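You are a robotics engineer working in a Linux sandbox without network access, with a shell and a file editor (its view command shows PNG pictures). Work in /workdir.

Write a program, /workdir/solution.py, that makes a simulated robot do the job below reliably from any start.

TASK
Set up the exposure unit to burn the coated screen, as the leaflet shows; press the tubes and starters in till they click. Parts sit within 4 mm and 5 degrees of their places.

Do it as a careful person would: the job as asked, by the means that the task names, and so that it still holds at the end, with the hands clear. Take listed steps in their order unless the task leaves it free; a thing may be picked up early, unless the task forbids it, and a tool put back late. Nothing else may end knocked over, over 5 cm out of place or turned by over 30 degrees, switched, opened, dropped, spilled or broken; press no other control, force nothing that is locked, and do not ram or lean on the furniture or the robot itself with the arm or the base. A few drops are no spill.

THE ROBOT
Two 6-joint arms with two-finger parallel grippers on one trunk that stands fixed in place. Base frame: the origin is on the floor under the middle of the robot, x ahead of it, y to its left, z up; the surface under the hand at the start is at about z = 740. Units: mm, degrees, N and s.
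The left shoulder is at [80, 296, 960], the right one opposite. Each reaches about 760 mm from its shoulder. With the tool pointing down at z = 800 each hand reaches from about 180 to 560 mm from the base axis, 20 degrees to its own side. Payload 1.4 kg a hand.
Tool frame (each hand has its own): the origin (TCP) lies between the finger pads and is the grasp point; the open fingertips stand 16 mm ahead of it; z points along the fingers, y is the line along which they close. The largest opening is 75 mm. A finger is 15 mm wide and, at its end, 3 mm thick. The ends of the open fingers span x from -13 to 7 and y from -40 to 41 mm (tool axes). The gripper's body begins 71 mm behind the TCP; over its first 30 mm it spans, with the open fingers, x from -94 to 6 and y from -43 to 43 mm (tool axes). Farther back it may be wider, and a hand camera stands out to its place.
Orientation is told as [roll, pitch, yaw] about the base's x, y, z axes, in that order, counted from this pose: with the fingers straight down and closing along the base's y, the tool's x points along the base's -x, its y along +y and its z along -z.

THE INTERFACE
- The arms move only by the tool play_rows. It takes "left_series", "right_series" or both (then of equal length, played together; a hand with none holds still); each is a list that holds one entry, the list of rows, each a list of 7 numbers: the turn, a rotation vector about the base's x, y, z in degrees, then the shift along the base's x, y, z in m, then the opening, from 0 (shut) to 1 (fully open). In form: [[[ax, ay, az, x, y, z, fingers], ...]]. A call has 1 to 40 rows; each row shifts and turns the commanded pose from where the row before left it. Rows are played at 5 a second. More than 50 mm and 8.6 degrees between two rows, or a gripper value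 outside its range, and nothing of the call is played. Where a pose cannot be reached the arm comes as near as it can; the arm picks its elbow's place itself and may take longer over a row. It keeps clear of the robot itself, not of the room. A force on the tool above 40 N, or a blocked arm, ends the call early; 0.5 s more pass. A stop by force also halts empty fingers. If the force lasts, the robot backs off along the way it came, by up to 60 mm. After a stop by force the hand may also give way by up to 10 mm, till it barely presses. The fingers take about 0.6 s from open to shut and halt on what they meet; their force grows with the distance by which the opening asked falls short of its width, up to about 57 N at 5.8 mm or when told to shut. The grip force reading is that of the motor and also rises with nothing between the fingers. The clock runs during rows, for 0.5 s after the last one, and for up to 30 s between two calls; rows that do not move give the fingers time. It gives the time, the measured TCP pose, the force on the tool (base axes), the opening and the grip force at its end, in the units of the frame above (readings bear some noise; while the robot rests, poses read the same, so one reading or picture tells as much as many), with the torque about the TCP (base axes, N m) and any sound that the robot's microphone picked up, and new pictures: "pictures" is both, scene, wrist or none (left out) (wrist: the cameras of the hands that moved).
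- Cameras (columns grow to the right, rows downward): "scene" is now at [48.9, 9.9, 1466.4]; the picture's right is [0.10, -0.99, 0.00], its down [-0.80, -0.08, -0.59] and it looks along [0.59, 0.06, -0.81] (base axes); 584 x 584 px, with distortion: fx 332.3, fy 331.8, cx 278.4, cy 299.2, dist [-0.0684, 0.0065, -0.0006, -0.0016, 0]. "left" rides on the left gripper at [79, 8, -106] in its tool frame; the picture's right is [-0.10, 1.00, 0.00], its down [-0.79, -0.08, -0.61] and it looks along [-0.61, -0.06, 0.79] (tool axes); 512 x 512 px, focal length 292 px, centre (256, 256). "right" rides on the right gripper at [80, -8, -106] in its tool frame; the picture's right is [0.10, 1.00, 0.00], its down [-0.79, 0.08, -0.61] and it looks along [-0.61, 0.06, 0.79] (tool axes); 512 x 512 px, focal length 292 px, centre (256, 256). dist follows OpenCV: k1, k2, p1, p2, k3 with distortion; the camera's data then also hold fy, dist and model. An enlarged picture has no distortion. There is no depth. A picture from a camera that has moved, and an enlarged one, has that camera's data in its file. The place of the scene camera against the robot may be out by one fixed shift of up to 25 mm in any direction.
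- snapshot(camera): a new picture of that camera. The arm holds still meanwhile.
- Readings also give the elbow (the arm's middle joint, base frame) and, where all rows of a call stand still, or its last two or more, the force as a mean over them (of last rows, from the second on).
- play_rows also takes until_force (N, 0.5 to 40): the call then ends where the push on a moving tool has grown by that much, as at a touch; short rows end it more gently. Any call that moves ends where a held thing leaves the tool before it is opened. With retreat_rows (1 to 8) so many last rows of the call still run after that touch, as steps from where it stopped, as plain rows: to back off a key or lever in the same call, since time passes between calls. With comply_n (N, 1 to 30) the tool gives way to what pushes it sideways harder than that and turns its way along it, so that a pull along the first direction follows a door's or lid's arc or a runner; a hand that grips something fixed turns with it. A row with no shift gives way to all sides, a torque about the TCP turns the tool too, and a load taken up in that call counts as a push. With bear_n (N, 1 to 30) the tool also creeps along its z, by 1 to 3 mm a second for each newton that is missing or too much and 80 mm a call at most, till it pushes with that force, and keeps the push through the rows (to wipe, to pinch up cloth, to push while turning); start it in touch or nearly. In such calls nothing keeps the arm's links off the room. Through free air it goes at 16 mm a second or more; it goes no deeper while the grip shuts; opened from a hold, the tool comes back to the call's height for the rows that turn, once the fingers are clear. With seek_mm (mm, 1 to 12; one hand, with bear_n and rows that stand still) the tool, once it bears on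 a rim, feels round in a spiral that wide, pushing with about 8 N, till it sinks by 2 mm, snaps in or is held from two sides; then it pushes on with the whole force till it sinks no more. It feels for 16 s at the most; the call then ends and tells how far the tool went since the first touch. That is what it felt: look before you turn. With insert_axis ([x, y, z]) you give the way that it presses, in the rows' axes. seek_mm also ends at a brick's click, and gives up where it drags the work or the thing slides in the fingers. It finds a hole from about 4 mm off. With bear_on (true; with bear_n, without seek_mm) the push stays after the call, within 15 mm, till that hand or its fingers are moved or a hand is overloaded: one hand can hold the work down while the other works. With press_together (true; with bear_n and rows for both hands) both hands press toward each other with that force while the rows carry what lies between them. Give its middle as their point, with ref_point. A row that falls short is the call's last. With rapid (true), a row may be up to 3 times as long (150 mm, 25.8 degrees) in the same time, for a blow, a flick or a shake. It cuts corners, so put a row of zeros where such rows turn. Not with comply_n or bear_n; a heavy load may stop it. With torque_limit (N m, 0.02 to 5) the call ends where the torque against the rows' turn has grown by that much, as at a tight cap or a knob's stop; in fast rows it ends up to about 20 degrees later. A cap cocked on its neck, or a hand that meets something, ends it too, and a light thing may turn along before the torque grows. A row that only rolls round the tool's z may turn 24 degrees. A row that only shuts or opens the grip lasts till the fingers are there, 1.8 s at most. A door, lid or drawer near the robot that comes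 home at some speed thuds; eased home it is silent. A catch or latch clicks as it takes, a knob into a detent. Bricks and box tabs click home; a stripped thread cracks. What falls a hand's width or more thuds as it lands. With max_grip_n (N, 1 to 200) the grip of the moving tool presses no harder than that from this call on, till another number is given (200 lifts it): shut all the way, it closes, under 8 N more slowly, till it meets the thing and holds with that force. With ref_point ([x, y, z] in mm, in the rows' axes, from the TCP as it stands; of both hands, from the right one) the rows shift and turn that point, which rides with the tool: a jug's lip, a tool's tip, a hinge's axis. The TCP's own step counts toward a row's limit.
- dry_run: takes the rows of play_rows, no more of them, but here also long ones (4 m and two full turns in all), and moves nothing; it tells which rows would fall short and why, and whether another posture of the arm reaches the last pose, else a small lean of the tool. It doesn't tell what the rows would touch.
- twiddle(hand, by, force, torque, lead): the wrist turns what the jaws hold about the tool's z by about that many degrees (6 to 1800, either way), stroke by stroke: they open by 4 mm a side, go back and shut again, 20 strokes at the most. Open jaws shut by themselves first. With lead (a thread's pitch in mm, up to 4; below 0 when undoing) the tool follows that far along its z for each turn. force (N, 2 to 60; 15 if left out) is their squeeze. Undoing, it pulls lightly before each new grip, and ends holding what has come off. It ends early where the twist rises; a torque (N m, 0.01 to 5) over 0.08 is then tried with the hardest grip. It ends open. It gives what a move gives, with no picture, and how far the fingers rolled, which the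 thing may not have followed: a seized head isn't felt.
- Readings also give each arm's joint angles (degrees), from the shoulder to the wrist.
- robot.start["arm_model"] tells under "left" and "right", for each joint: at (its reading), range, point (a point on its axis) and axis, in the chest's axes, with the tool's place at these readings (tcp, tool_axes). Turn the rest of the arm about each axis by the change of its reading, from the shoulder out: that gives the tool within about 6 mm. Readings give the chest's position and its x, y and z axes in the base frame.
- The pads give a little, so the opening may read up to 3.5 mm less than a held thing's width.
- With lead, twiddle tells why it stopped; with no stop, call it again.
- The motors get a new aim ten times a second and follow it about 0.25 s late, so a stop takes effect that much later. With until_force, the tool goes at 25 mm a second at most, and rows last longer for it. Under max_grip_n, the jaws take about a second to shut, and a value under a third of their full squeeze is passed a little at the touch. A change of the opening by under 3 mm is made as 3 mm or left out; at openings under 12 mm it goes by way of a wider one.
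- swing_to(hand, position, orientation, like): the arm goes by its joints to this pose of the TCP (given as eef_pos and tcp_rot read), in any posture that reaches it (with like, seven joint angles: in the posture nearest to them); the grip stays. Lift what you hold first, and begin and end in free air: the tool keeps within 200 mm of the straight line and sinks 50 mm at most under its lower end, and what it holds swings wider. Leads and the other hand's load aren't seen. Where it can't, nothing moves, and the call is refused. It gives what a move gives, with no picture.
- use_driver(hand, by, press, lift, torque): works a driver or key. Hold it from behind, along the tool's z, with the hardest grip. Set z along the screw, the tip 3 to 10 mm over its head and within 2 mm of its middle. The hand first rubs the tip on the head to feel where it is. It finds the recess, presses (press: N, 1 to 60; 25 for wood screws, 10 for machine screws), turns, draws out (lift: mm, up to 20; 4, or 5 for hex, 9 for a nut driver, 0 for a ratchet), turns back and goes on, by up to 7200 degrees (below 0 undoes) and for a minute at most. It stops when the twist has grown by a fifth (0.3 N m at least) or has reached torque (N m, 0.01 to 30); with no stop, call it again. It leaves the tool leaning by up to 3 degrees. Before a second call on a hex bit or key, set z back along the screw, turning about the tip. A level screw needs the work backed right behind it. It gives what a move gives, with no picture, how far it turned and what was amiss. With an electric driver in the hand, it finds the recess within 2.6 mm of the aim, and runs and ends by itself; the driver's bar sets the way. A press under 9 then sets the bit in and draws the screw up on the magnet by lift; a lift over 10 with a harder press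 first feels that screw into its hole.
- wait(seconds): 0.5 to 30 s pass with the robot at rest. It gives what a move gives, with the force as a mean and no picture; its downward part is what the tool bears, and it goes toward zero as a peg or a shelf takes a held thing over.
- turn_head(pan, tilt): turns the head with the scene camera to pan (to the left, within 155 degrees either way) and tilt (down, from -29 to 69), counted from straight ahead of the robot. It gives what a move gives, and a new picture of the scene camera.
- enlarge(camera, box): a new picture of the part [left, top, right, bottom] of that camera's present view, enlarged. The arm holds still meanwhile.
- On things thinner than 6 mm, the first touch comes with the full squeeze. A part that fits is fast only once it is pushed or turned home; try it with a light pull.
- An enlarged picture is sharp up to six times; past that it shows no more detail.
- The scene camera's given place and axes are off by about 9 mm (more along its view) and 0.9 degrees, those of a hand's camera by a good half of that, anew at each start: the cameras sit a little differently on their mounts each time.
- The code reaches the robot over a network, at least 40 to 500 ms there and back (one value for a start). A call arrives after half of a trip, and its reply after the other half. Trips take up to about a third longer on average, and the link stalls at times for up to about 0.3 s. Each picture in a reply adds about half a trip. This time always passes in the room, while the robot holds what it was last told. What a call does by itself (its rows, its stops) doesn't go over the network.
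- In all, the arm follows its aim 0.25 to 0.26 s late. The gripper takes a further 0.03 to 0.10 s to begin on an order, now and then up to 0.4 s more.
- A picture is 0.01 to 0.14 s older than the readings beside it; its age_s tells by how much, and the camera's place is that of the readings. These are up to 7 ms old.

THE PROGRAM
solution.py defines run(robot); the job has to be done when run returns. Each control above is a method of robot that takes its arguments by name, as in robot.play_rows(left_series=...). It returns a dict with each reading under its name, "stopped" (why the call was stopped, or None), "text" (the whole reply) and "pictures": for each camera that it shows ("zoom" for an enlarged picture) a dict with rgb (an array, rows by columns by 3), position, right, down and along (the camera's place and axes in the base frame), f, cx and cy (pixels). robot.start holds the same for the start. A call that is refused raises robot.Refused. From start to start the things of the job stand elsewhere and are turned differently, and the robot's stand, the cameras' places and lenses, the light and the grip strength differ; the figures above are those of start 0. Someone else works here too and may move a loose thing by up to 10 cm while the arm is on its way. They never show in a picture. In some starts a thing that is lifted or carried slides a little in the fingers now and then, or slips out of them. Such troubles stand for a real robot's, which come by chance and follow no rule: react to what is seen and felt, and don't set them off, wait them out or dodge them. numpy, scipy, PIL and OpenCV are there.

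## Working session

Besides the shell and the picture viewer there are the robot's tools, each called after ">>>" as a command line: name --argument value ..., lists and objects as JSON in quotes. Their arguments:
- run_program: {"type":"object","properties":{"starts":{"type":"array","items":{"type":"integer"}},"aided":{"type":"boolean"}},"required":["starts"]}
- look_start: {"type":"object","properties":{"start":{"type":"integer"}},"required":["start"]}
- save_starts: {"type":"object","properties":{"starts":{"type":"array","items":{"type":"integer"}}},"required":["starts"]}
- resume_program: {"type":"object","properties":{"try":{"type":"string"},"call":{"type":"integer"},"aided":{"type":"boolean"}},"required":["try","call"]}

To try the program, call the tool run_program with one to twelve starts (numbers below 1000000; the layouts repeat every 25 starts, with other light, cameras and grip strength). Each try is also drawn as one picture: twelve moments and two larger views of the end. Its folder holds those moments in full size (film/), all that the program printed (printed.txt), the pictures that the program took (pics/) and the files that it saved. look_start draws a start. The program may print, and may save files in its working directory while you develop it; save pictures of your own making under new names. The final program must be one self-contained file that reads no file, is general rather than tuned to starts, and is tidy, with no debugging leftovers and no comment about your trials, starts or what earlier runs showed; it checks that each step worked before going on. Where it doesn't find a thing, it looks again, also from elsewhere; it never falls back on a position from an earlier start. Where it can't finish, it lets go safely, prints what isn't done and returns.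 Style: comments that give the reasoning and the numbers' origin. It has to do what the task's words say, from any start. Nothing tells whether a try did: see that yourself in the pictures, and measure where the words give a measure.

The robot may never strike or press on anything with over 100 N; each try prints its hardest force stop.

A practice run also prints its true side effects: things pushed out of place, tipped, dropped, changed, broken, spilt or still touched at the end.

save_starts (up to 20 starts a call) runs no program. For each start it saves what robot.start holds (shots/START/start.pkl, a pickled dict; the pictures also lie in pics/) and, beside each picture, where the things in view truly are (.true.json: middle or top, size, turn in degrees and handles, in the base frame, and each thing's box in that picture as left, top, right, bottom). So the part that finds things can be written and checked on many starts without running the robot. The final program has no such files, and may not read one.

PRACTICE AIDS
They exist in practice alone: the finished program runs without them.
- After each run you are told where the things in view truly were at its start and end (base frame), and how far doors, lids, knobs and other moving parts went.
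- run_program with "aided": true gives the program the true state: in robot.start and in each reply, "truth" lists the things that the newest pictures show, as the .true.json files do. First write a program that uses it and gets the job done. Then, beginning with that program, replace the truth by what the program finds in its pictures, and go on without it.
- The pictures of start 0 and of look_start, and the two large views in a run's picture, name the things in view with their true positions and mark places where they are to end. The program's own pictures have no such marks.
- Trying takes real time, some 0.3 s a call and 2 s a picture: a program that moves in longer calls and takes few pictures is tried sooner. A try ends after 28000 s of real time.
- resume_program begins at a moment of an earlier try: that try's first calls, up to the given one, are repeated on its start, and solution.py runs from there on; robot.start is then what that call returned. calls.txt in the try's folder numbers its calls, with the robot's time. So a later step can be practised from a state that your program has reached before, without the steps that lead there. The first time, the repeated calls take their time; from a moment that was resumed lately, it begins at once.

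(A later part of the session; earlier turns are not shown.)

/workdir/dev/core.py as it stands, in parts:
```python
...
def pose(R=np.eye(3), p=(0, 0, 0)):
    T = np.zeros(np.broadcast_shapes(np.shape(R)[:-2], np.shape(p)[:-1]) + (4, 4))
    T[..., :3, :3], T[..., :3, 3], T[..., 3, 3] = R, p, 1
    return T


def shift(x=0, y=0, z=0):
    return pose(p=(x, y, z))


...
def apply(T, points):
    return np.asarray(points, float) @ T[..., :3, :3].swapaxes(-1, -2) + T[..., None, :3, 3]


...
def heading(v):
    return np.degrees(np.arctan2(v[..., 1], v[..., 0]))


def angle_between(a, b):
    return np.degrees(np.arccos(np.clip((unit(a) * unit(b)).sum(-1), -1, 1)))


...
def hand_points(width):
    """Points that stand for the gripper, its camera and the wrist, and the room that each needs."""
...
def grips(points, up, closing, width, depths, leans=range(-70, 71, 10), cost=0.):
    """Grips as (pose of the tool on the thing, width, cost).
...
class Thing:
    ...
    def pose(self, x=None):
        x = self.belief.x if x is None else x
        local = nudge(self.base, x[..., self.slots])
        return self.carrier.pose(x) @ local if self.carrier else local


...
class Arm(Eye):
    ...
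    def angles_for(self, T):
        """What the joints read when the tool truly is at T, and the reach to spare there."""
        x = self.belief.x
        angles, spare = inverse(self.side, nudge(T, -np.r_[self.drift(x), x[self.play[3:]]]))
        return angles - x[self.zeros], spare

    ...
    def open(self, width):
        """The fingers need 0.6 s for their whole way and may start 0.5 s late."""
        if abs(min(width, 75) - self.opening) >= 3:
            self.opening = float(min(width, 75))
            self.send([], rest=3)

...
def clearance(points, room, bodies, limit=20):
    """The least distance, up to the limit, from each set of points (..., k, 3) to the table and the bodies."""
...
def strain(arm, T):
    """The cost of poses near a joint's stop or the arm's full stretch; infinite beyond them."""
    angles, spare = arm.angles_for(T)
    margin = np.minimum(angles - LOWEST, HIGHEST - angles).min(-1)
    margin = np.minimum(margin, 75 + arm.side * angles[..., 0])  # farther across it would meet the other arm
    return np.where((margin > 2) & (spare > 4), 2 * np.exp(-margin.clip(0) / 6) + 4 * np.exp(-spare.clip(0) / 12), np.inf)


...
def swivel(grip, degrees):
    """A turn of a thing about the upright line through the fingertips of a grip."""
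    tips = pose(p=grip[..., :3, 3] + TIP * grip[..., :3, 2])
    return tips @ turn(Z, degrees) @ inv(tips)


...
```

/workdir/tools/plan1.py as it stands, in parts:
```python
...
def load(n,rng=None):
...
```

```bash
cd /workdir; cat solution.py; cat tools/map.py tools/why.py; ls runs shots
```

```text
import sys
sys.path.insert(0,'/workdir/dev')
from hooks import *
def run(robot):
    robot=Counted(robot);j=Job(robot);j.prepare();checkpoint(j);w=j.world;arm=w.arms[1]
    try:
        film=[t for t in w.parts if t.kind is FILM][0]
        def rep(n):
            w.look(arm,film,astray=spread(20,20,1,1,1,25));log('FILM',n,film.pose()[:3,3],heading(film.pose()[:3,0]))
        # A: press on the sheet and turn
        arm.open(70);P=film.pose();log('FILM',P[:3,3],heading(P[:3,0]))
        T=shift(*P[:3,3])@shift(x=-10)@turn(Y,-15)@DOWN@shift(z=-TIP)
        j.go(arm,backed(T,50));rep('before')
        for h in (20,5): arm.move(shift(z=h)@T)
        arm.move(shift(z=-10)@T,10,False)
        arm.move(shift(x=-25,z=-10)@T,5,False);arm.move(backed(shift(x=-25)@T,50),free=False);rep('dragged 25')
        T=shift(x=-25)@T
        for h in (20,5): arm.move(shift(z=h)@T)
        arm.move(shift(z=-10)@T,10,False)
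        tip=(T@shift(z=TIP))[:3,3];R=shift(*tip)@turn(Z,-25)@shift(*-tip)
        arm.move(shift(z=-10)@R@T,10,False);arm.move(backed(R@T,50),free=False);rep('turned -25')
        # B: crooked pinch
        P=film.pose();g=shift(0,56,0)@turn(Z,40)@shift(0,-56,0)
        c,s=grip_costs([arm],FILM,P@g,None);k=np.argmin(c[0]+FILM.costs);T=P@g@FILM.grips[k];log('crooked',c[0,k],angle_between(T[:3,2],-Z))
        arm.open(48);j.go(arm,backed(T,50));w.look(arm,film);T=film.pose()@g@FILM.grips[k]
        for d in (22,12,5,0): arm.move(backed(T,d),free=d>0)
        snap(robot,'right','before');arm.shut(25);snap(robot,'right','shut')
        film.put(film.pose()@g,spread(4,4,1,2,2,10),arm);arm.held=film;B=film.pose();w.look(arm,film);log('residual',gap(film.pose(),B))
        arm.move(shift(z=30)@arm.pose());w.look(arm,film);log('residual',gap(film.pose(),B))
        arm.move(T);arm.move(shift(z=-3)@T);arm.open(30);arm.held=None;film.put(film.pose(),spread([3]*6));arm.move(backed(T,50))
        # stiffness: press on the table
        arm.shut(40);S=[]
        for x,y,lean in ((330,-20,0),(400,-560,25),(600,-520,35)):
            T=shift(x,y,TABLE)@turn(Z,heading(np.array([x-60,y+300.])))@turn(Y,-lean)@DOWN@shift(z=-TIP)
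            pts,room=hand_points(0);free=clearance(apply(shift(z=20)@T,pts),room,w.bodies());log('free',free)
            if free<15: continue
            j.go(arm,shift(z=50)@T)
            for h in (20,5): arm.move(shift(z=h)@T)
            c0=arm.command
            for st in ((0,0,-15),(0,0,-30),(0,0,-45),(8,0,-45),(-8,0,-45),(0,8,-45),(0,-8,-45),(0,0,-60),(0,0,-30),(0,0,-15)):
                arm.send([shift(*st)@c0],8,rest=3)
            arm.send([shift(z=50)@c0]);arm.move(shift(z=50)@T)
        # out of reach
        T=shift(560,-300,900)@DOWN@turn(Z,60);j.go(arm,shift(x=-60)@T);c0=arm.command
        arm.send([shift(x=120)@c0],20);arm.send([c0],20);arm.move(shift(x=-60)@T)
        j.park(arm);checkpoint(j)
        # drag the case by its wall
        arm=w.arms[0];case=w.case;C=case.pose()
        K=Kind('wall',case_solids(),[],ways=[way for p,c in (((0,84,46),Y),((0,-84,46),Y),((108,0,46),X),((-108,0,46),X)) for way in grips([p],Z,c,12,(10,))])
        goal=shift(*C[:3,3])@shift(x=-70)@turn(Z,35)@shift(*-C[:3,3])@C
        c=grip_costs([arm],K,C,w.bodies(case))[0][0]+grip_costs([arm],K,goal,w.bodies(case))[0][0];k=c.argmin();T=C@K.grips[k];log('wall',c[k],K.grips[k][:3,3],angle_between(T[:3,2],-Z))
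        arm.open(26);j.go(arm,backed(T,50));w.look(arm,case);T=case.pose()@K.grips[k]
        for d in (22,8,0): arm.move(backed(T,d),free=d>0)
        arm.shut(57);T1=goal@K.grips[k]
        for f in np.linspace(.15,1,7): arm.move(nudge(T,f*gap(T1,T)),8,False)
        for _ in range(3):
            arm.send([nudge(arm.command,gap(T1,arm.pose())*(1,1,0,0,0,1))],8);log('   miss',gap(T1,arm.pose()))
        arm.send([nudge(arm.reading,arm.lag)],10);arm.open(26);case.put(shift(z=TABLE-(arm.pose()@inv(K.grips[k]))[2,3])@arm.pose()@inv(K.grips[k]),spread(8,8,1,1,1,5));arm.move(backed(arm.pose(),50));w.look(arm,case);log('case',gap(goal,case.pose()))
    except Exception: log(traceback.format_exc())
    j.park(*j.world.arms)
from plan1 import *
def picture(w,text=''):
    im=np.full((330,750,3),255,np.uint8);px=lambda P:np.int32(np.c_[375-P[:,1]/2*1.1,(850-P[:,0])/2*1.0])
    for m,T in w.bodies():
        for _,mat,pts in m.solids:
            cv2.polylines(im,[cv2.convexHull(px(apply(T,pts)))],True,[int(c) for c in list(MATERIALS.values())[mat][0]],1)
    cv2.putText(im,text,(5,20),0,.6,(255,0,0),2);return im
if __name__=='__main__': sheet([picture(load(int(n)),n) for n in sys.argv[1:]],2)
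from plan1 import *
np.set_printoptions(precision=1,suppress=True,linewidth=200)
for n in map(int,sys.argv[1:]):
    w=load(n);print('==',n,'boards',[(b.pose()[:3,3].round(),round(float(heading(b.pose()[:3,0])))) for b in w.boards],'case',w.case.pose()[:3,3],round(float(heading(w.case.pose()[:3,0]))))
    for t in w.parts:
        sunk=clearance(apply(t.pose(),t.model.corners),0,[(b.model,b.pose()) for b in w.boards],0)
        P=shift(z=-sunk)@t.pose()
        c=grip_costs(w.arms,t.kind,P,w.bodies(t),apply(P,t.model.corners)[:,2].min())[0];c2=grip_costs(w.arms,t.kind,P,None,apply(P,t.model.corners)[:,2].min())[0]
        if not np.isfinite(c).any() or c.min()>5:
            L=inv(w.boards[1].pose())@P
            print(t.kind.name,P[:3,3],'loc',L[:3,3],'x',P[:3,0].round(2),'z',P[:3,2].round(2),'sunk %.1f'%sunk,'cost',c.min(),'nobodies',c2.min())
runs:
001_start0
004_start0
005_start0
006_start0
007_start0
008_start0
008_start1
008_start11
008_start12
008_start13
008_start14
008_start2
008_start3
008_start4
008_start5
008_start7
008_start8
009_start0
010_start0
011_start0
012_start0
013_start0
014_start8
015_start0

shots:
0
1
10
11
12
13
14
2
3
4
5
6
7
8
9
```

View /workdir/start0/pics/000_scene.png

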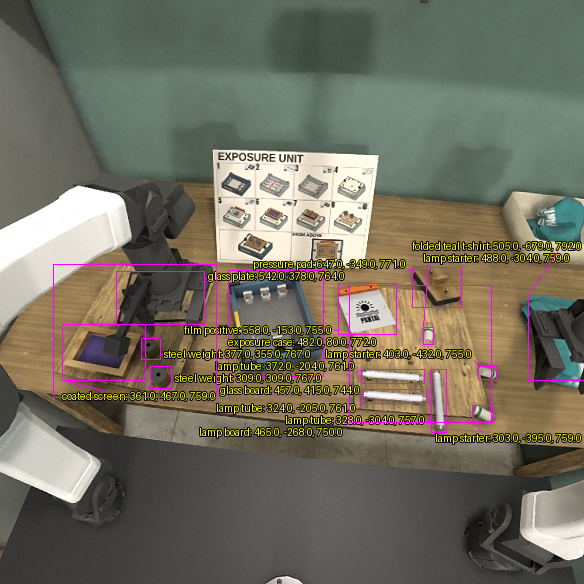

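```bash
cd /workdir && cat dev/dbg.py tools/fake.py tools/find2.py tools/mont.py; cd tools && python map.py 0 1 2 3 4 5 7 8 11 12 13 14; ls -la ../v | head -20
```

```text
from core import *
import pickle,time,json
from PIL import Image
np.set_printoptions(precision=2,suppress=True,linewidth=170)
def draw(view,items,zoom=1,text='',gamma=.75):
    """items: (model, M, others)"""
    im=cv2.resize((255*(view.rgb/255.)**gamma).astype(np.uint8),None,fx=zoom,fy=zoom,interpolation=cv2.INTER_CUBIC)
    for model,M,others in items:
        if not len(model.edges): continue
        P,n,pairs,w=view.samples(model,M,others,5)
        if not len(P): continue
        u=view.pixel(apply(M,P));s,pl=view.peaks(u,n,pairs,3);like=(s*np.exp(-.5*(pl/1.2)**2)).max(1)
        for q,l in zip(u,like): cv2.circle(im,tuple(int(x*16) for x in((q+.5)*zoom-.5)),16,(0,255,0) if l>.4 else (255,0,0),-1,shift=4)
    cv2.putText(im,text,(5,20),0,.6,(255,255,0),2)
    return im
def sheet(ims,cols,f='/workdir/v/a.png',size=None):
    if size: ims=[cv2.resize(i,(size,size),interpolation=cv2.INTER_AREA) for i in ims]
    h=max(i.shape[0] for i in ims);n=max(i.shape[1] for i in ims);M=np.zeros((h*((len(ims)+cols-1)//cols),n*cols,3),np.uint8)
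    for k,i in enumerate(ims): M[k//cols*h:k//cols*h+i.shape[0],k%cols*n:k%cols*n+i.shape[1]]=i
    Image.fromarray(M).save(f)
def readpose(r,h): return pose(Rotation.from_euler('xyz',r[h+'_tcp_rot'],degrees=True).as_matrix()@DOWN[:3,:3],r[h+'_eef_pos'])
STARTS=[0,1,2,3,4,5,7,8,11,12,13,14]
import sys;sys.path.insert(0,'/workdir/dev')
from dbg import *
import core
NAMES=dict(glass='plate',film='positive')
class Fake:
    def __init__(s,n):
        s.start=pickle.load(open(f'/workdir/shots/{n}/start.pkl','rb'));s.L=pickle.load(open(f'/workdir/runs/008_start{n}/log.pkl','rb'))
        s.truth=pickle.load(open(f'/workdir/runs/008_start{n}/truth.pkl','rb'))+[t for t in json.load(open(f'/workdir/shots/{n}/pics/000_scene.true.json'))['things']]
def world(n):
    r=Fake(n);w=World(r)
    for a in w.arms: a.note(r.L[0]['read'])
    V=[View(e['pic']) for e in r.L if e['name'] in('scene','tile')];w.head.given=V[0].given
    w.top=overhead(V,V[0].given,REGION);w.overview=lambda *a:w.top;w.head.picture=lambda p,m:pick(r,w,p);w.truth=r.truth
    return w
def pick(r,w,p):
    c=p.mean(0)
    if np.ptp(p,axis=0).max()>290: return w.top
    e=min((e for e in r.L if e['name'].startswith('z_')),key=lambda e:norm(e['truth']['centre']-c))
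    return View(e['pic']) if norm(e['truth']['centre']-c)<50 else w.top
from fake import *
ims=[]
for n in map(int,sys.argv[1:]):
    t0=time.time();w=world(n);sc={};L=w.learn
    def learn(eye,view,thing,fit): sc[thing]=fit.score;L(eye,view,thing,fit)
    w.learn=learn;w.survey(0,0);o=[];errs=[]
    for th in (w.case,*w.boards,*w.parts,w.leaflet):
        if th.lost: o.append('LOST '+th.kind.name);continue
        T=th.pose();c=apply(T,[(th.model.corners.min(0)+th.model.corners.max(0))/2])[0]
        C=[t for t in w.truth if t['name'].endswith(NAMES.get(th.kind.name,th.kind.name))]
        if not C: o.append('%s %.0f'%(th.kind.name[:3],100*sc.get(th,0)));continue
        t=min(C,key=lambda t:norm(t['centre']-c));e=c-t['centre'];ye=(heading(T[:3,0])-t['yaw']+180)%360-180
        if th is w.case: e0=e*(1,1,0)
        e=e-e0
        if th.kind in(PAD,SCREEN): ye=(ye+90)%180-90
        o.append('%s%.0f(%.0f,%.0f%s)'%(th.kind.name[:3],100*sc.get(th,0),*(e[:2] if th in w.boards else (norm(e[:2]),e[2])),',%.0f'%ye if th.model.radius>71 or th.kind is PAD else ''))
    print(n,'%.0fs'%(time.time()-t0),e0[:2],' '.join(o))
    cam=inv(w.head.correction(w.belief.x)@w.top.given);ims.append(draw(w.top,[(t.model,cam@t.pose(),[]) for t in w.things()]))
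    pickle.dump((w.belief.x,w.belief.P,[(t.base) for t in (w.case,w.leaflet,*w.boards,*w.parts)],w.fences),open(f'/workdir/dev/w{n}.pkl','wb'))
sheet(ims[:2],1)
import sys
from PIL import Image
def mont(files,out,cols=2,scale=1.0):
    ims=[Image.open(f).convert('RGB') for f in files]
    ims=[i.resize((int(i.width*scale),int(i.height*scale)),Image.LANCZOS) for i in ims]
    w=max(i.width for i in ims);h=max(i.height for i in ims)
    rows=(len(ims)+cols-1)//cols
    M=Image.new('RGB',(w*cols,h*rows))
    for k,i in enumerate(ims): M.paste(i,((k%cols)*w,(k//cols)*h))
    M.save(out)
if __name__=='__main__':
    mont(sys.argv[4:],sys.argv[1],int(sys.argv[2]),float(sys.argv[3]))
total 10404
drwxr-xr-x  2 agent agent    4096 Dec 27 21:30 .
drwxr-xr-x 10 agent agent    4096 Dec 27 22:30 ..
-rw-r--r--  1 agent agent   96613 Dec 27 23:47 a.png
-rw-r--r--  1 agent agent 2738023 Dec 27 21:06 b.png
-rw-r--r--  1 agent agent 1020040 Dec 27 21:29 case.png
-rw-r--r--  1 agent agent    2445 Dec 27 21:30 o1.txt
-rw-r--r--  1 agent agent    1732 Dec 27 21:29 o2.txt
-rw-r--r--  1 agent agent  905558 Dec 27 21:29 pad.png
-rw-r--r--  1 agent agent 1066779 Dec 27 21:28 plate.png
-rw-r--r--  1 agent agent  997590 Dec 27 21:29 positive.png
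-rw-r--r--  1 agent agent 1016119 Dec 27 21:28 screen.png
-rw-r--r--  1 agent agent  864519 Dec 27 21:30 starter.png
-rw-r--r--  1 agent agent 1006360 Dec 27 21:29 tube.png
-rw-r--r--  1 agent agent  900719 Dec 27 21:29 weight.png
```

View /workdir/v/a.png

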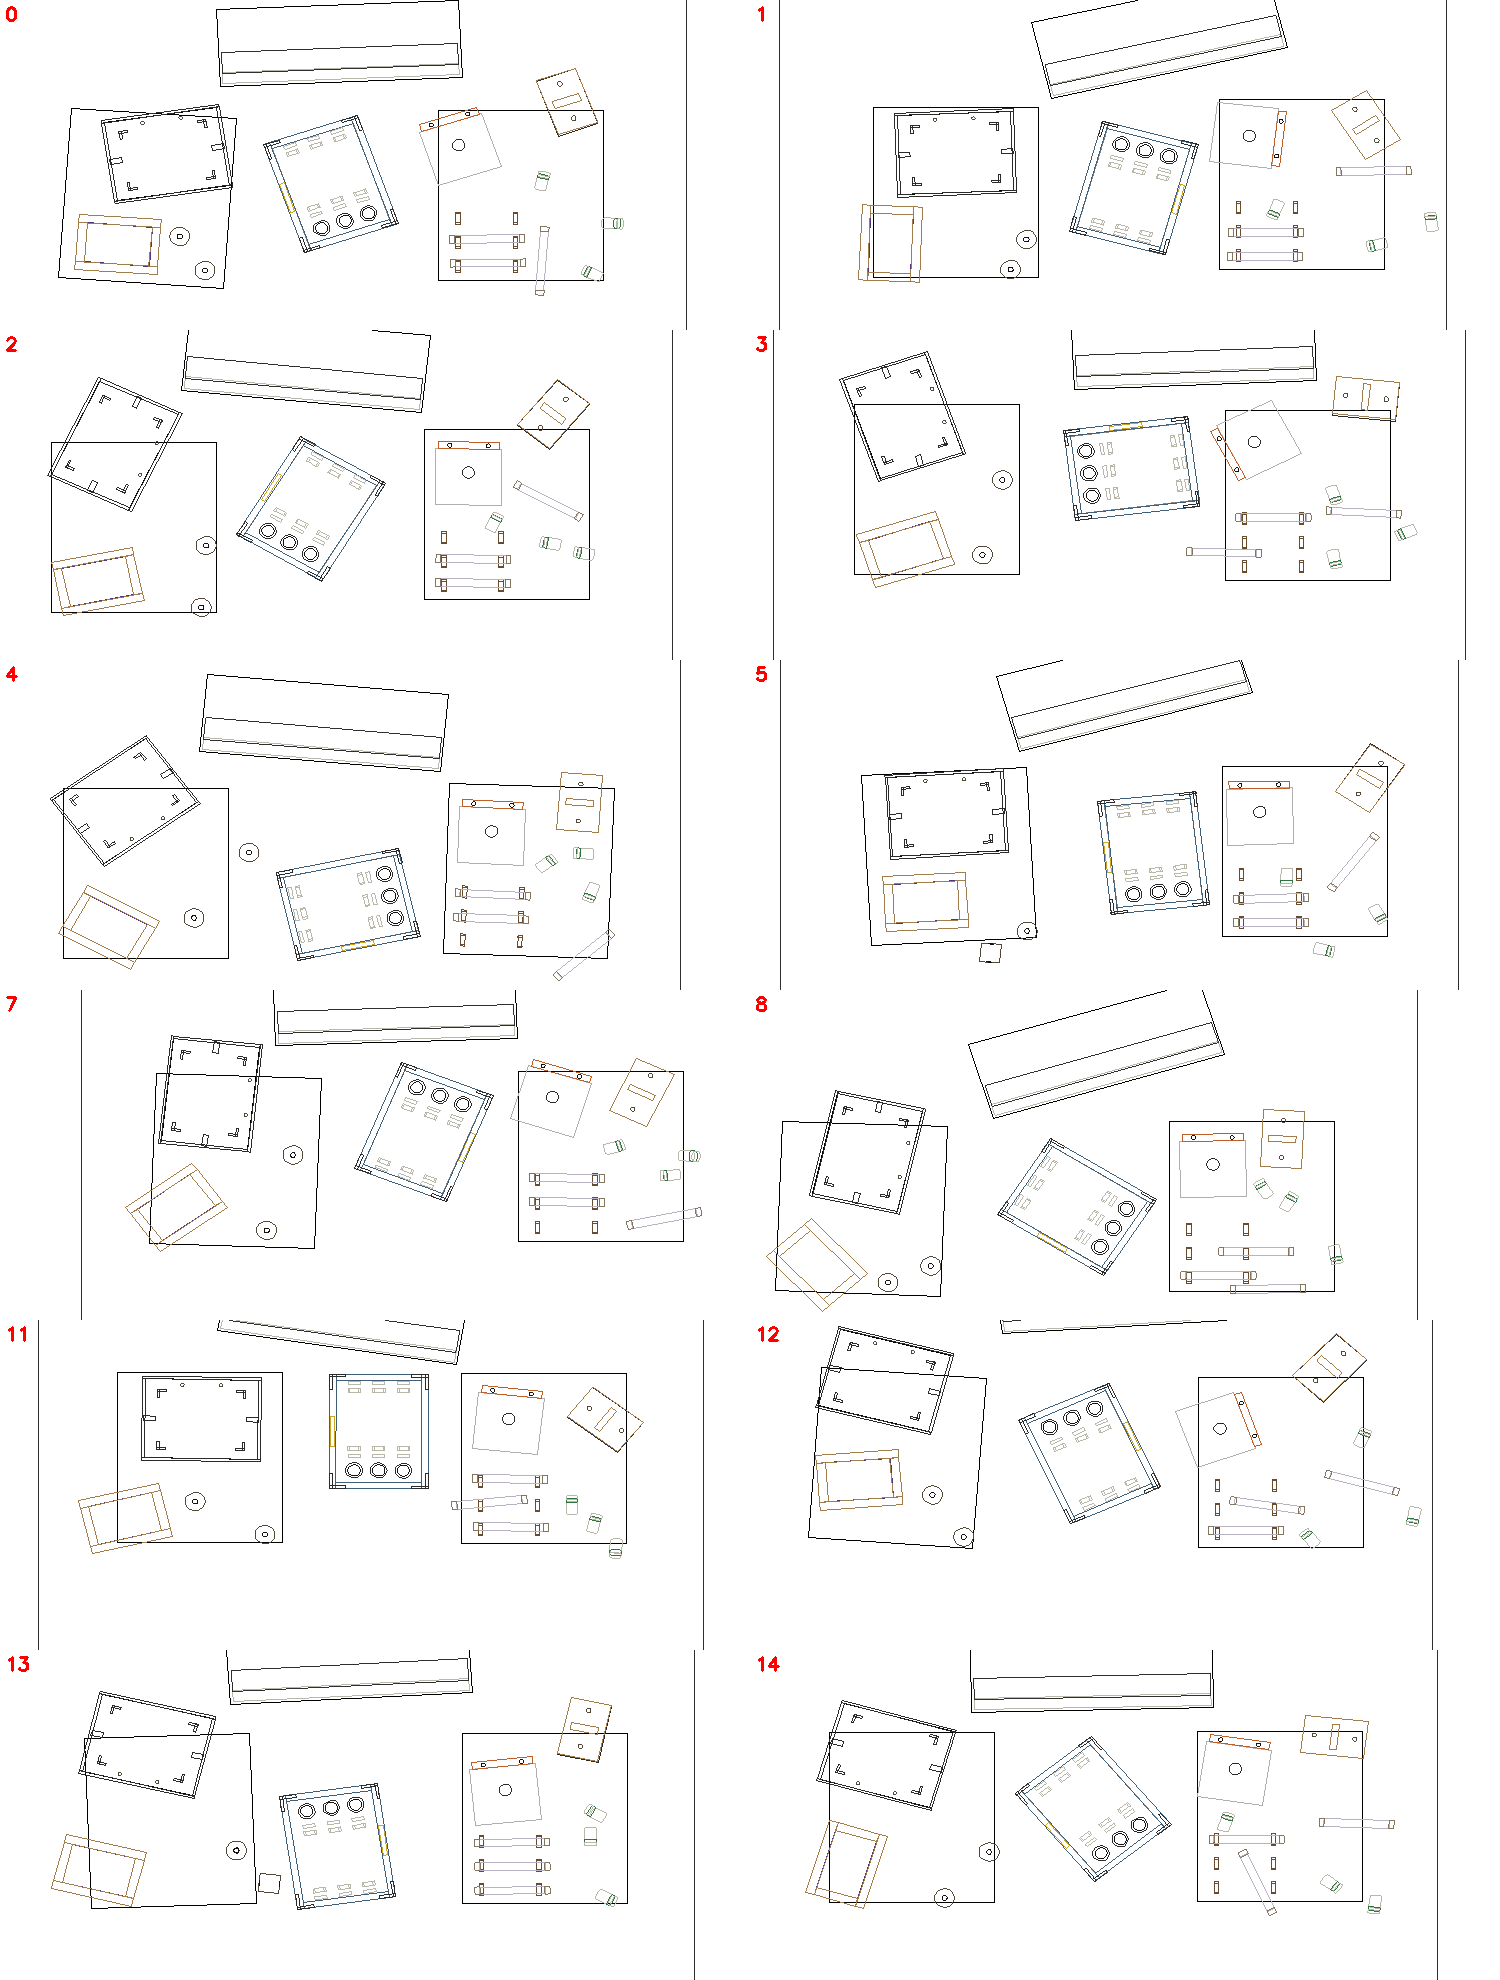

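```bash
cd /workdir/tools && (python plan1.py 0 1 2 3 4 5 > /tmp/p1.txt 2>&1 & python plan1.py 7 8 11 12 13 14 > /tmp/p2.txt 2>&1; wait); cat /tmp/p1.txt /tmp/p2.txt
```

```text
0 52s case(482,80,-161) 2.3|tub l3[31,30]|tub r3[32,30]|tub r9[6,0] l2[0,15]|sta r10[35,55] l1[0,0]|sta r12[15,5] r6[35,55]|sta r16[4,0] r10[35,55] l1[5,5]|gla l2[10,10]|fil r11[30,30]c-50|scr l2[10,10]|pad r4[33,40]|wei l1[20,20]|wei l1[5,5]
1 19s case(474,-16,-15) 1.5|tub r1[10,10]|tub r1[10,10]|tub r2[4,15]|sta r11[45,45] r2[20,20]|sta r12[6,0] r6[35,55]|sta NONE(p)|gla l3[0,0]|fil r13[10,10] r6[10,10]|scr l3[20,20]|pad r3[29,30]|wei l1[15,15]|wei l2[30,30]
2 58s case(492,116,149) 1.2|tub l3[21,20]|tub l3[30,30]|tub r8[8,0] l2[10,10]|sta r13[45,45] l1[0,0]|sta r11[1,0] r6[35,55]|sta r16[6,0] r10[35,55] l1[0,0]|gla l2[20,20]|fil r11[20,20]c-20|scr l2[10,10]|pad r9[57,60]|wei l2[20,20]|wei l1[10,10]
3 36s case(573,-12,97) inf|DRAG[-20.   0.   0.] 4.6|tub r6[7,15]|tub r2[9,15]|tub r3[6,0]|sta r16[50,40] l5[40,40]|sta r13[8,5] l7[35,55]|sta r16[6,0] r10[50,40] l1[15,15]|gla l4[30,30]|fil r5[20,20]|scr l6[40,40]|pad r6[52,60]|wei l3[40,40]|wei l3[35,35]
4 39s case(361,49,-77) 1.0|tub r1[10,10]|tub r1[11,10]|tub r3[9,15]|sta r10[50,40] r1[0,0]|sta r12[5,5] r6[35,55]|sta r16[5,0] r10[35,55] r1[0,0]|gla l4[10,10]|fil r4[0,0]|scr l1[0,0]|pad r3[20,20]|wei l1[5,5]|wei l1[0,0]
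5 30s case(464,-52,-174) 1.1|tub r1[16,20]|tub r1[8,10]|tub r1[8,10]|sta r11[36,55] r1[0,0]|sta r8[36,55]|sta NONE(p)|gla l2[10,10]|fil r9[30,30]c-20|scr l2[20,20]|pad r3[32,30]|wei r2[25,25]|wei l9[11,10] l4[50,40]
7 41s case(566,-89,-22) 3.9|tub r2[11,10]|tub r2[7,15]|tub r6[31,30]|sta r17[6,0] r12[50,40] r3[35,35]|sta r12[9,10] r6[35,55]|sta r21[19,30] r13[35,55] r4[45,45]|gla l12[40,40] l4[30,30]|fil NONE(p)|scr l6[50,50]|pad r4[39,40]|wei r3[35,35]|wei r4[45,45]
8 59s case(416,87,-122) 1.3|tub r2[19,20]|tub r3[22,20]|tub r5[22,20]|sta r15[11,0] r10[50,40] r1[5,5]|sta r12[4,5] l6[35,55]|sta r16[7,0] r10[35,55] r1[10,10]|gla l2[0,0]|fil r5[20,20]|scr l1[0,0]|pad r3[20,20]|wei l1[5,5]|wei l1[5,5]
11 55s case(627,-7,180) 3.8|tub l7[43,40]|tub r6[49,50]|tub r5[41,40]|sta r16[4,5] l11[50,40] l2[25,25]|sta r17[15,5] r12[50,40] r3[30,30]|sta r17[6,0] l11[50,40] r2[25,25]|gla l5[40,40]|fil NONE(p)|scr l5[40,40]|pad r13[38,40] r6[50,50]|wei r5[55,55]|wei l3[40,40]
12 50s case(583,64,24) 3.4|tub r3[23,30]|tub r3[30,30]|tub r9[7,0] l3[20,20]|sta r20[2,0] l14[50,40] l5[45,45]|sta r18[25,25] l7[35,55]|sta r20[30,30] l12[50,40] l3[40,40]|gla NONE()|fil NONE()|scr l6[40,40]|pad r12[54,60]|wei l2[30,30]|wei l3[40,40]
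13 37s case(457,68,8) 1.1|tub r1[8,10]|tub r2[19,20]|tub r2[19,20]|sta r11[36,55] l2[30,30]|sta r11[50,40] l2[20,20]|sta r16[6,5] r11[50,40] l2[20,20]|gla l3[30,30]|fil r11[30,30]c50|scr l2[20,20]|pad r5[43,50]|wei l1[4,5]|wei l5[50,40]
14 33s case(532,58,-141) 3.4|tub r4[29,30]|tub r8[5,0] l2[0,15]|tub r10[7,0] l3[0,15]|sta r16[0,0] r10[50,40] l1[5,5]|sta r14[21,20] l6[35,55]|sta r16[6,5] r11[35,55] r1[20,20]|gla l14[50,50] l4[20,20]|fil r12[30,30]c-50|scr l2[10,10]|pad r12[50,50]|wei l2[25,25]|wei l2[25,25]
```

```bash
cd /workdir && ls runs/013_start0; grep -h -i "heard\|stop" runs/013_start0/log.txt runs/015_start0/log.txt | sed 's/  */ /g' | cut -c1-260 | head -20; head -5 runs/013_start0/calls.txt; cat runs/013_start0/printed.txt | tail -5; python - <<'E'
import json
for n in range(15):
    T=json.load(open(f'/workdir/shots/{n}/pics/000_scene.true.json'))['things']
    b=[t for t in T if t['name']=='lamp board'];g=[t for t in T if t['name']=='glass board']
    known=('board','tube','starter','weight','plate','positive','screen','pad','case')
    print(n,[(round(t['centre'][0]),round(t['centre'][1])) for t in g+b],[(t['name'],[round(c) for c in t['centre']],[round(c) for c in t.get('size',[])],t.get('yaw')) for t in T if not t['name'].endswith(known)])
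E
```

```text
calls.txt
film
film.png
log.txt
ov
pics
printed.txt
solution.py
 r t89 n 1 at [452.7 135.5 785.4] lag [ -1.1 -0.5 -18.5 -0.4 0.3 -0. ] F [1. 2. 6.] w 14.5 heard: snap {'rest': 3}
 r t138 n 0 at [493.3 100.1 783.8] lag [-2.9 0.4 1.4 -0.2 0.7 0.2] F [-4. -3. 10.] w 14.5 heard: snap {'rest': 15, 'bear_n': 10, 'insert_axis': [0, 0, -1]}
 r t147 n 0 at [501.4 107.5 776.4] lag [0. 0. 0. 0. 0. 0.] F [-2. -2. 3.] w 24.4 stopped in row 1 (right hand): the force on the tool passed its limit at 42 N (the readings are from after the stop); the commanded pose is now the measured one stops so far: 1, t
 r t148 n 1 at [485.8 107.2 812.1] lag [-0.7 0.6 9.6 -0.2 -0.5 -0.2] F [ 0. 1. -2.] w 24.6 stops so far: 1, the hardest at 42 N 
 r t150 n 0 at [485.5 106.8 811.5] lag [-0.4 1. 10.2 -0.1 -0.7 -0.2] F [-0. -0. -0.] w 29.7 stops so far: 1, the hardest at 42 N {'rest': 3}
 r t158 n 34 at [ 335.9 -300. 824.7] lag [ 0.7 -1.8 8.3 -0.3 -0.7 -0.2] F [ 2. 1. -0.] w 29.7 stops so far: 1, the hardest at 42 N 
 r t159 n 1 at [ 343. -309.6 799.4] lag [-0.3 0.4 5.5 -0.5 -0.3 0.2] F [-2. 1. 1.] w 29.7 stops so far: 1, the hardest at 42 N 
 r t160 n 1 at [ 344.1 -308.1 782.2] lag [ 0.9 0.9 7.1 -0.7 -0.2 0.1] F [-2. -0. 2.] w 29.7 stops so far: 1, the hardest at 42 N 
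 r t161 n 1 at [ 347.4 -304.9 772.2] lag [ 2.3 -0.5 6.8 -0.6 -0.1 -0.1] F [-1. -0. 2.] w 29.7 stops so far: 1, the hardest at 42 N 
 r t162 n 1 at [ 349.6 -306.2 772.1] lag [ 1.4 -0.6 6.7 -0.5 -0.1 -0.2] F [-2. 1. 2.] w 29.7 stops so far: 1, the hardest at 42 N 
 r t164 n 0 at [ 350. -306.1 772.4] lag [ 1. -0.7 6.4 -0.5 -0. -0.1] F [-1. 0. 1.] w 14.5 stops so far: 1, the hardest at 42 N {'rest': 6, 'max_grip_n': 30}
 r t166 n 1 at [ 348.3 -306.7 821. ] lag [ 2.5 0. 9. -0.5 -0.6 -0.1] F [-1. 2. -5.] w 14.5 stops so far: 1, the hardest at 42 N 
 r t175 n 40 at [532.7 61.8 840.2] lag [ 1.8 2.3 7.7 -0.1 -1.1 -0.1] F [-4. -3. -1.] w 14.5 stops so far: 1, the hardest at 42 N 
 r t176 n 1 at [534.3 65.1 819.2] lag [ 0.9 1.2 6.5 -0.4 -0.7 0. ] F [-6. -5. 1.] w 14.5 stops so far: 1, the hardest at 42 N 
 r t177 n 1 at [533.1 63.9 810.2] lag [ 1.6 0.8 6.2 -0.5 -0.6 -0.1] F [-2. -1. 0.] w 14.5 stops so far: 1, the hardest at 42 N 
 r t179 n 1 at [535.3 63.4 810.9] lag [-0.2 1.7 5.1 -0.5 -0.4 0.2] F [ 7. 6. -1.] w 14.5 stops so far: 1, the hardest at 42 N 
 r t181 n 1 at [533.5 65.6 789.3] lag [ 0.4 0.5 5.1 -0.6 -0.4 0.2] F [-8. -7. 0.] w 14.5 stops so far: 1, the hardest at 42 N 
 r t185 n 0 at [534.8 64.7 788. ] lag [0. 0. 0. 0. 0. 0.] F [-1. 0. 3.] w 14.3 stopped in row 15 (right hand): it sank and bears again, or is held from two sides; the commanded pose is now the measured one the right tool went since the first touch: [0.2, 0.2, 
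 r t187 n 1 at [534.7 64.6 787.8] lag [ 0.1 0.1 0.2 0. -0.1 -0. ] F [-2. -2. 3.] w 14.3 stops so far: 1, the hardest at 42 N 
 r t188 n 0 at [534.4 64.6 787.4] lag [ 0.4 0.1 0.6 0. -0.1 -0. ] F [-2. -1. 1.] w 24.4 stops so far: 1, the hardest at 42 N {'rest': 3}
1 0.1 s enlarge
2 0.3 s enlarge
3 3.4 s play_rows
4 6.4 s play_rows
5 7.6 s turn_head
0 [(457, 415), (465, -268)] [('folded teal t-shirt', [505, -679, 792], [215, 244, 21], -90.0)]
1 [(469, 306), (477, -322)] [('folded teal t-shirt', [505, -729, 792], [215, 244, 21], -90.0)]
2 [(454, 438), (484, -244)] [('folded teal t-shirt', [505, -629, 792], [215, 244, 21], -90.0)]
3 [(533, 344), (521, -334)] [('folded teal t-shirt', [555, -729, 792], [215, 244, 21], -90.0)]
4 [(433, 418), (422, -282)] [('folded teal t-shirt', [455, -679, 792], [215, 244, 21], -90.0)]
5 [(467, 321), (466, -331)] []
6 [(470, 335), (473, -354)] [('folded teal t-shirt', [505, -729, 792], [215, 244, 21], -90.0)]
7 [(504, 254), (518, -415)] []
8 [(420, -235)] [('folded teal t-shirt', [455, -629, 792], [215, 244, 21], -90.0), ('folded teal t-shirt', [462, -623, 771], [215, 244, 21], -89.0)]
9 [(474, -272)] [('folded teal t-shirt', [505, -679, 792], [215, 244, 21], -90.0), ('folded teal t-shirt', [512, -673, 771], [215, 244, 21], -89.0)]
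10 [(505, 458), (520, -235)] [('folded teal t-shirt', [555, -629, 792], [215, 244, 21], -90.0)]
11 [(577, 317), (577, -311)] []
12 [(575, 417), (570, -285)] [('folded teal t-shirt', [605, -679, 792], [215, 244, 21], -90.0)]
13 [(522, 381), (511, -314)] [('folded teal t-shirt', [555, -679, 792], [215, 244, 21], -90.0)]
14 [(515, -286)] [('folded teal t-shirt', [555, -679, 792], [215, 244, 21], -90.0), ('folded teal t-shirt', [562, -673, 771], [215, 244, 21], -89.0)]
```

```bash
cd /workdir/tools && cat > film1.py <<'E'
from plan1 import *
np.set_printoptions(precision=1,suppress=True,linewidth=200)
for n in map(int,sys.argv[1:]):
    w=load(n);film=[t for t in w.parts if t.kind is FILM][0];P=film.pose();P=shift(z=749-P[2,3])@P;arm=w.arms[1]
    gone=[t for t in w.parts if t.kind in(TUBE,STARTER)]
    things=w.things(film,*gone);b=apply(P,[(0,56,0)])[0];r=b[:2]-(60,-300)
    print('==',n,'bar',b,'d',norm(r),'bar dir vs radial',(heading(P[:3,0])-heading(r))%180)
    for tw in (-65,-60,-55,-50,-45,45,50,55,60,65):
        G=swivel(FILM.grips,tw)@FILM.grips;T=P@G;s=strain(arm,T);o=[]
        for k in np.argsort(s)[:40]:
            if not np.isfinite(s[k]): break
            pts,room=hand_points(72);Q=apply(T[k],pts)
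            fr={t.kind.name:clearance(Q,room,[(t.model,t.pose())]) for t in things};fr['self']=clearance(Q,room,[(FILM.model,P)]);m=min(fr,key=fr.get)
            o.append((fr[m],'x%.0f l%.0f sp%.0f %s %.1f'%((FILM.grips[k]@shift(z=TIP))[0,3],angle_between(T[k,:3,2],-Z),arm.angles_for(T[k])[1],m,fr[m])))
        print(tw,[x[1] for x in sorted(o,reverse=True)[:4]])
E
python film1.py 7 11
```

```text
== 7 bar [ 687.4 -338.9  748.9] d 628.5700180310764 bar dir vs radial 75.95827694149034
-65 ['x39 l40 sp42 self -0.1', 'x19 l40 sp39 self -0.1', 'x18 l50 sp75 self -0.6', 'x38 l50 sp78 self -0.6']
-60 ['x39 l40 sp38 self -0.1', 'x19 l40 sp36 self -0.1', 'x38 l50 sp74 self -0.6', 'x18 l50 sp71 self -0.6']
-55 ['x-41 l40 sp20 lamp board 0.3', 'x-21 l40 sp25 self -0.1', 'x39 l40 sp34 self -0.1', 'x19 l40 sp32 self -0.1']
-50 ['x-41 l40 sp16 lamp board 0.3', 'x19 l40 sp26 self -0.1', 'x-1 l40 sp24 self -0.1', 'x-21 l40 sp20 self -0.1']
-45 ['x-41 l40 sp11 lamp board 0.3', 'x19 l40 sp20 self -0.1', 'x-1 l40 sp18 self -0.1', 'x-21 l40 sp15 self -0.1']
45 ['x42 l50 sp5 lamp board 0.0', 'x43 l50 sp6 lamp board -1.2', 'x42 l60 sp23 case -12.0', 'x22 l60 sp13 case -12.0']
50 ['x42 l50 sp19 lamp board 0.0', 'x43 l50 sp19 lamp board -1.2', 'x23 l50 sp11 lamp board -1.3', 'x22 l50 sp10 case -2.0']
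55 ['x41 l40 sp5 lamp board 0.6', 'x42 l50 sp31 self -0.6', 'x22 l50 sp23 self -0.6', 'x43 l40 sp5 lamp board -0.9']
60 ['x41 l40 sp13 self -1.3', 'x43 l40 sp14 self -1.3', 'x21 l40 sp7 self -1.3', 'x23 l40 sp7 self -1.3']
65 ['x41 l40 sp21 self -1.7', 'x21 l40 sp14 self -1.7', 'x1 l40 sp7 self -1.7', 'x3 l40 sp8 self -3.2']
== 11 bar [ 705.7 -249.1  748.9] d 647.6599302564367 bar dir vs radial 79.23571121491337
-65 ['x39 l40 sp19 self -0.1', 'x19 l40 sp17 self -0.1', 'x38 l50 sp54 self -0.6', 'x18 l50 sp53 lamp board -0.7']
-60 ['x39 l40 sp15 self -0.1', 'x19 l40 sp13 self -0.1', 'x18 l50 sp48 self -0.6', 'x38 l50 sp49 self -0.6']
-55 ['x19 l40 sp9 self -0.1', 'x39 l40 sp10 self -0.1', 'x-21 l40 sp4 self -0.1', 'x-1 l40 sp7 self -0.1']
-50 ['x-42 l50 sp30 lamp board -0.2', 'x38 l50 sp35 self -0.6', 'x-22 l50 sp33 self -0.6', 'x-2 l50 sp34 self -0.6']
-45 ['x-42 l50 sp23 lamp board -0.2', 'x38 l50 sp26 self -0.6', 'x-22 l50 sp25 self -0.6', 'x-2 l50 sp26 self -0.6']
45 ['x42 l60 sp13 case -11.9', 'x22 l60 sp5 case -11.9', 'x43 l60 sp14 case -12.9', 'x23 l60 sp6 case -12.9']
50 ['x42 l50 sp6 lamp board -0.1', 'x43 l50 sp7 lamp board -1.4', 'x42 l60 sp28 case -11.9', 'x22 l60 sp21 case -11.9']
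55 ['x42 l50 sp17 self -0.6', 'x22 l50 sp11 self -0.6', 'x43 l50 sp18 self -1.9', 'x3 l50 sp4 self -1.9']
60 ['x-18 l50 sp7 self -0.6', 'x-17 l50 sp8 lamp board -1.5', 'x3 l50 sp15 self -2.0', 'x43 l50 sp28 self -2.0']
65 ['x-38 l50 sp9 self -0.6', 'x-18 l50 sp17 self -0.6', 'x-37 l50 sp10 lamp board -1.5', 'x41 l40 sp4 self -1.7']
```

```bash
cd /workdir && sed 's/  */ /g; s/stops so far: [0-9]*, the hardest at [0-9]* N//' runs/013_start0/log.txt | grep -v "^ look" | cut -c1-170 | awk '/>> lower|>> press|>> seat|>> insert/{p=1} p{print} /<< (press|seat|insert)/{p=0}' | head -120; grep -c . runs/013_start0/log.txt; grep ">>" runs/013_start0/log.txt | cut -c1-60 | head -40
```

```text
443
```

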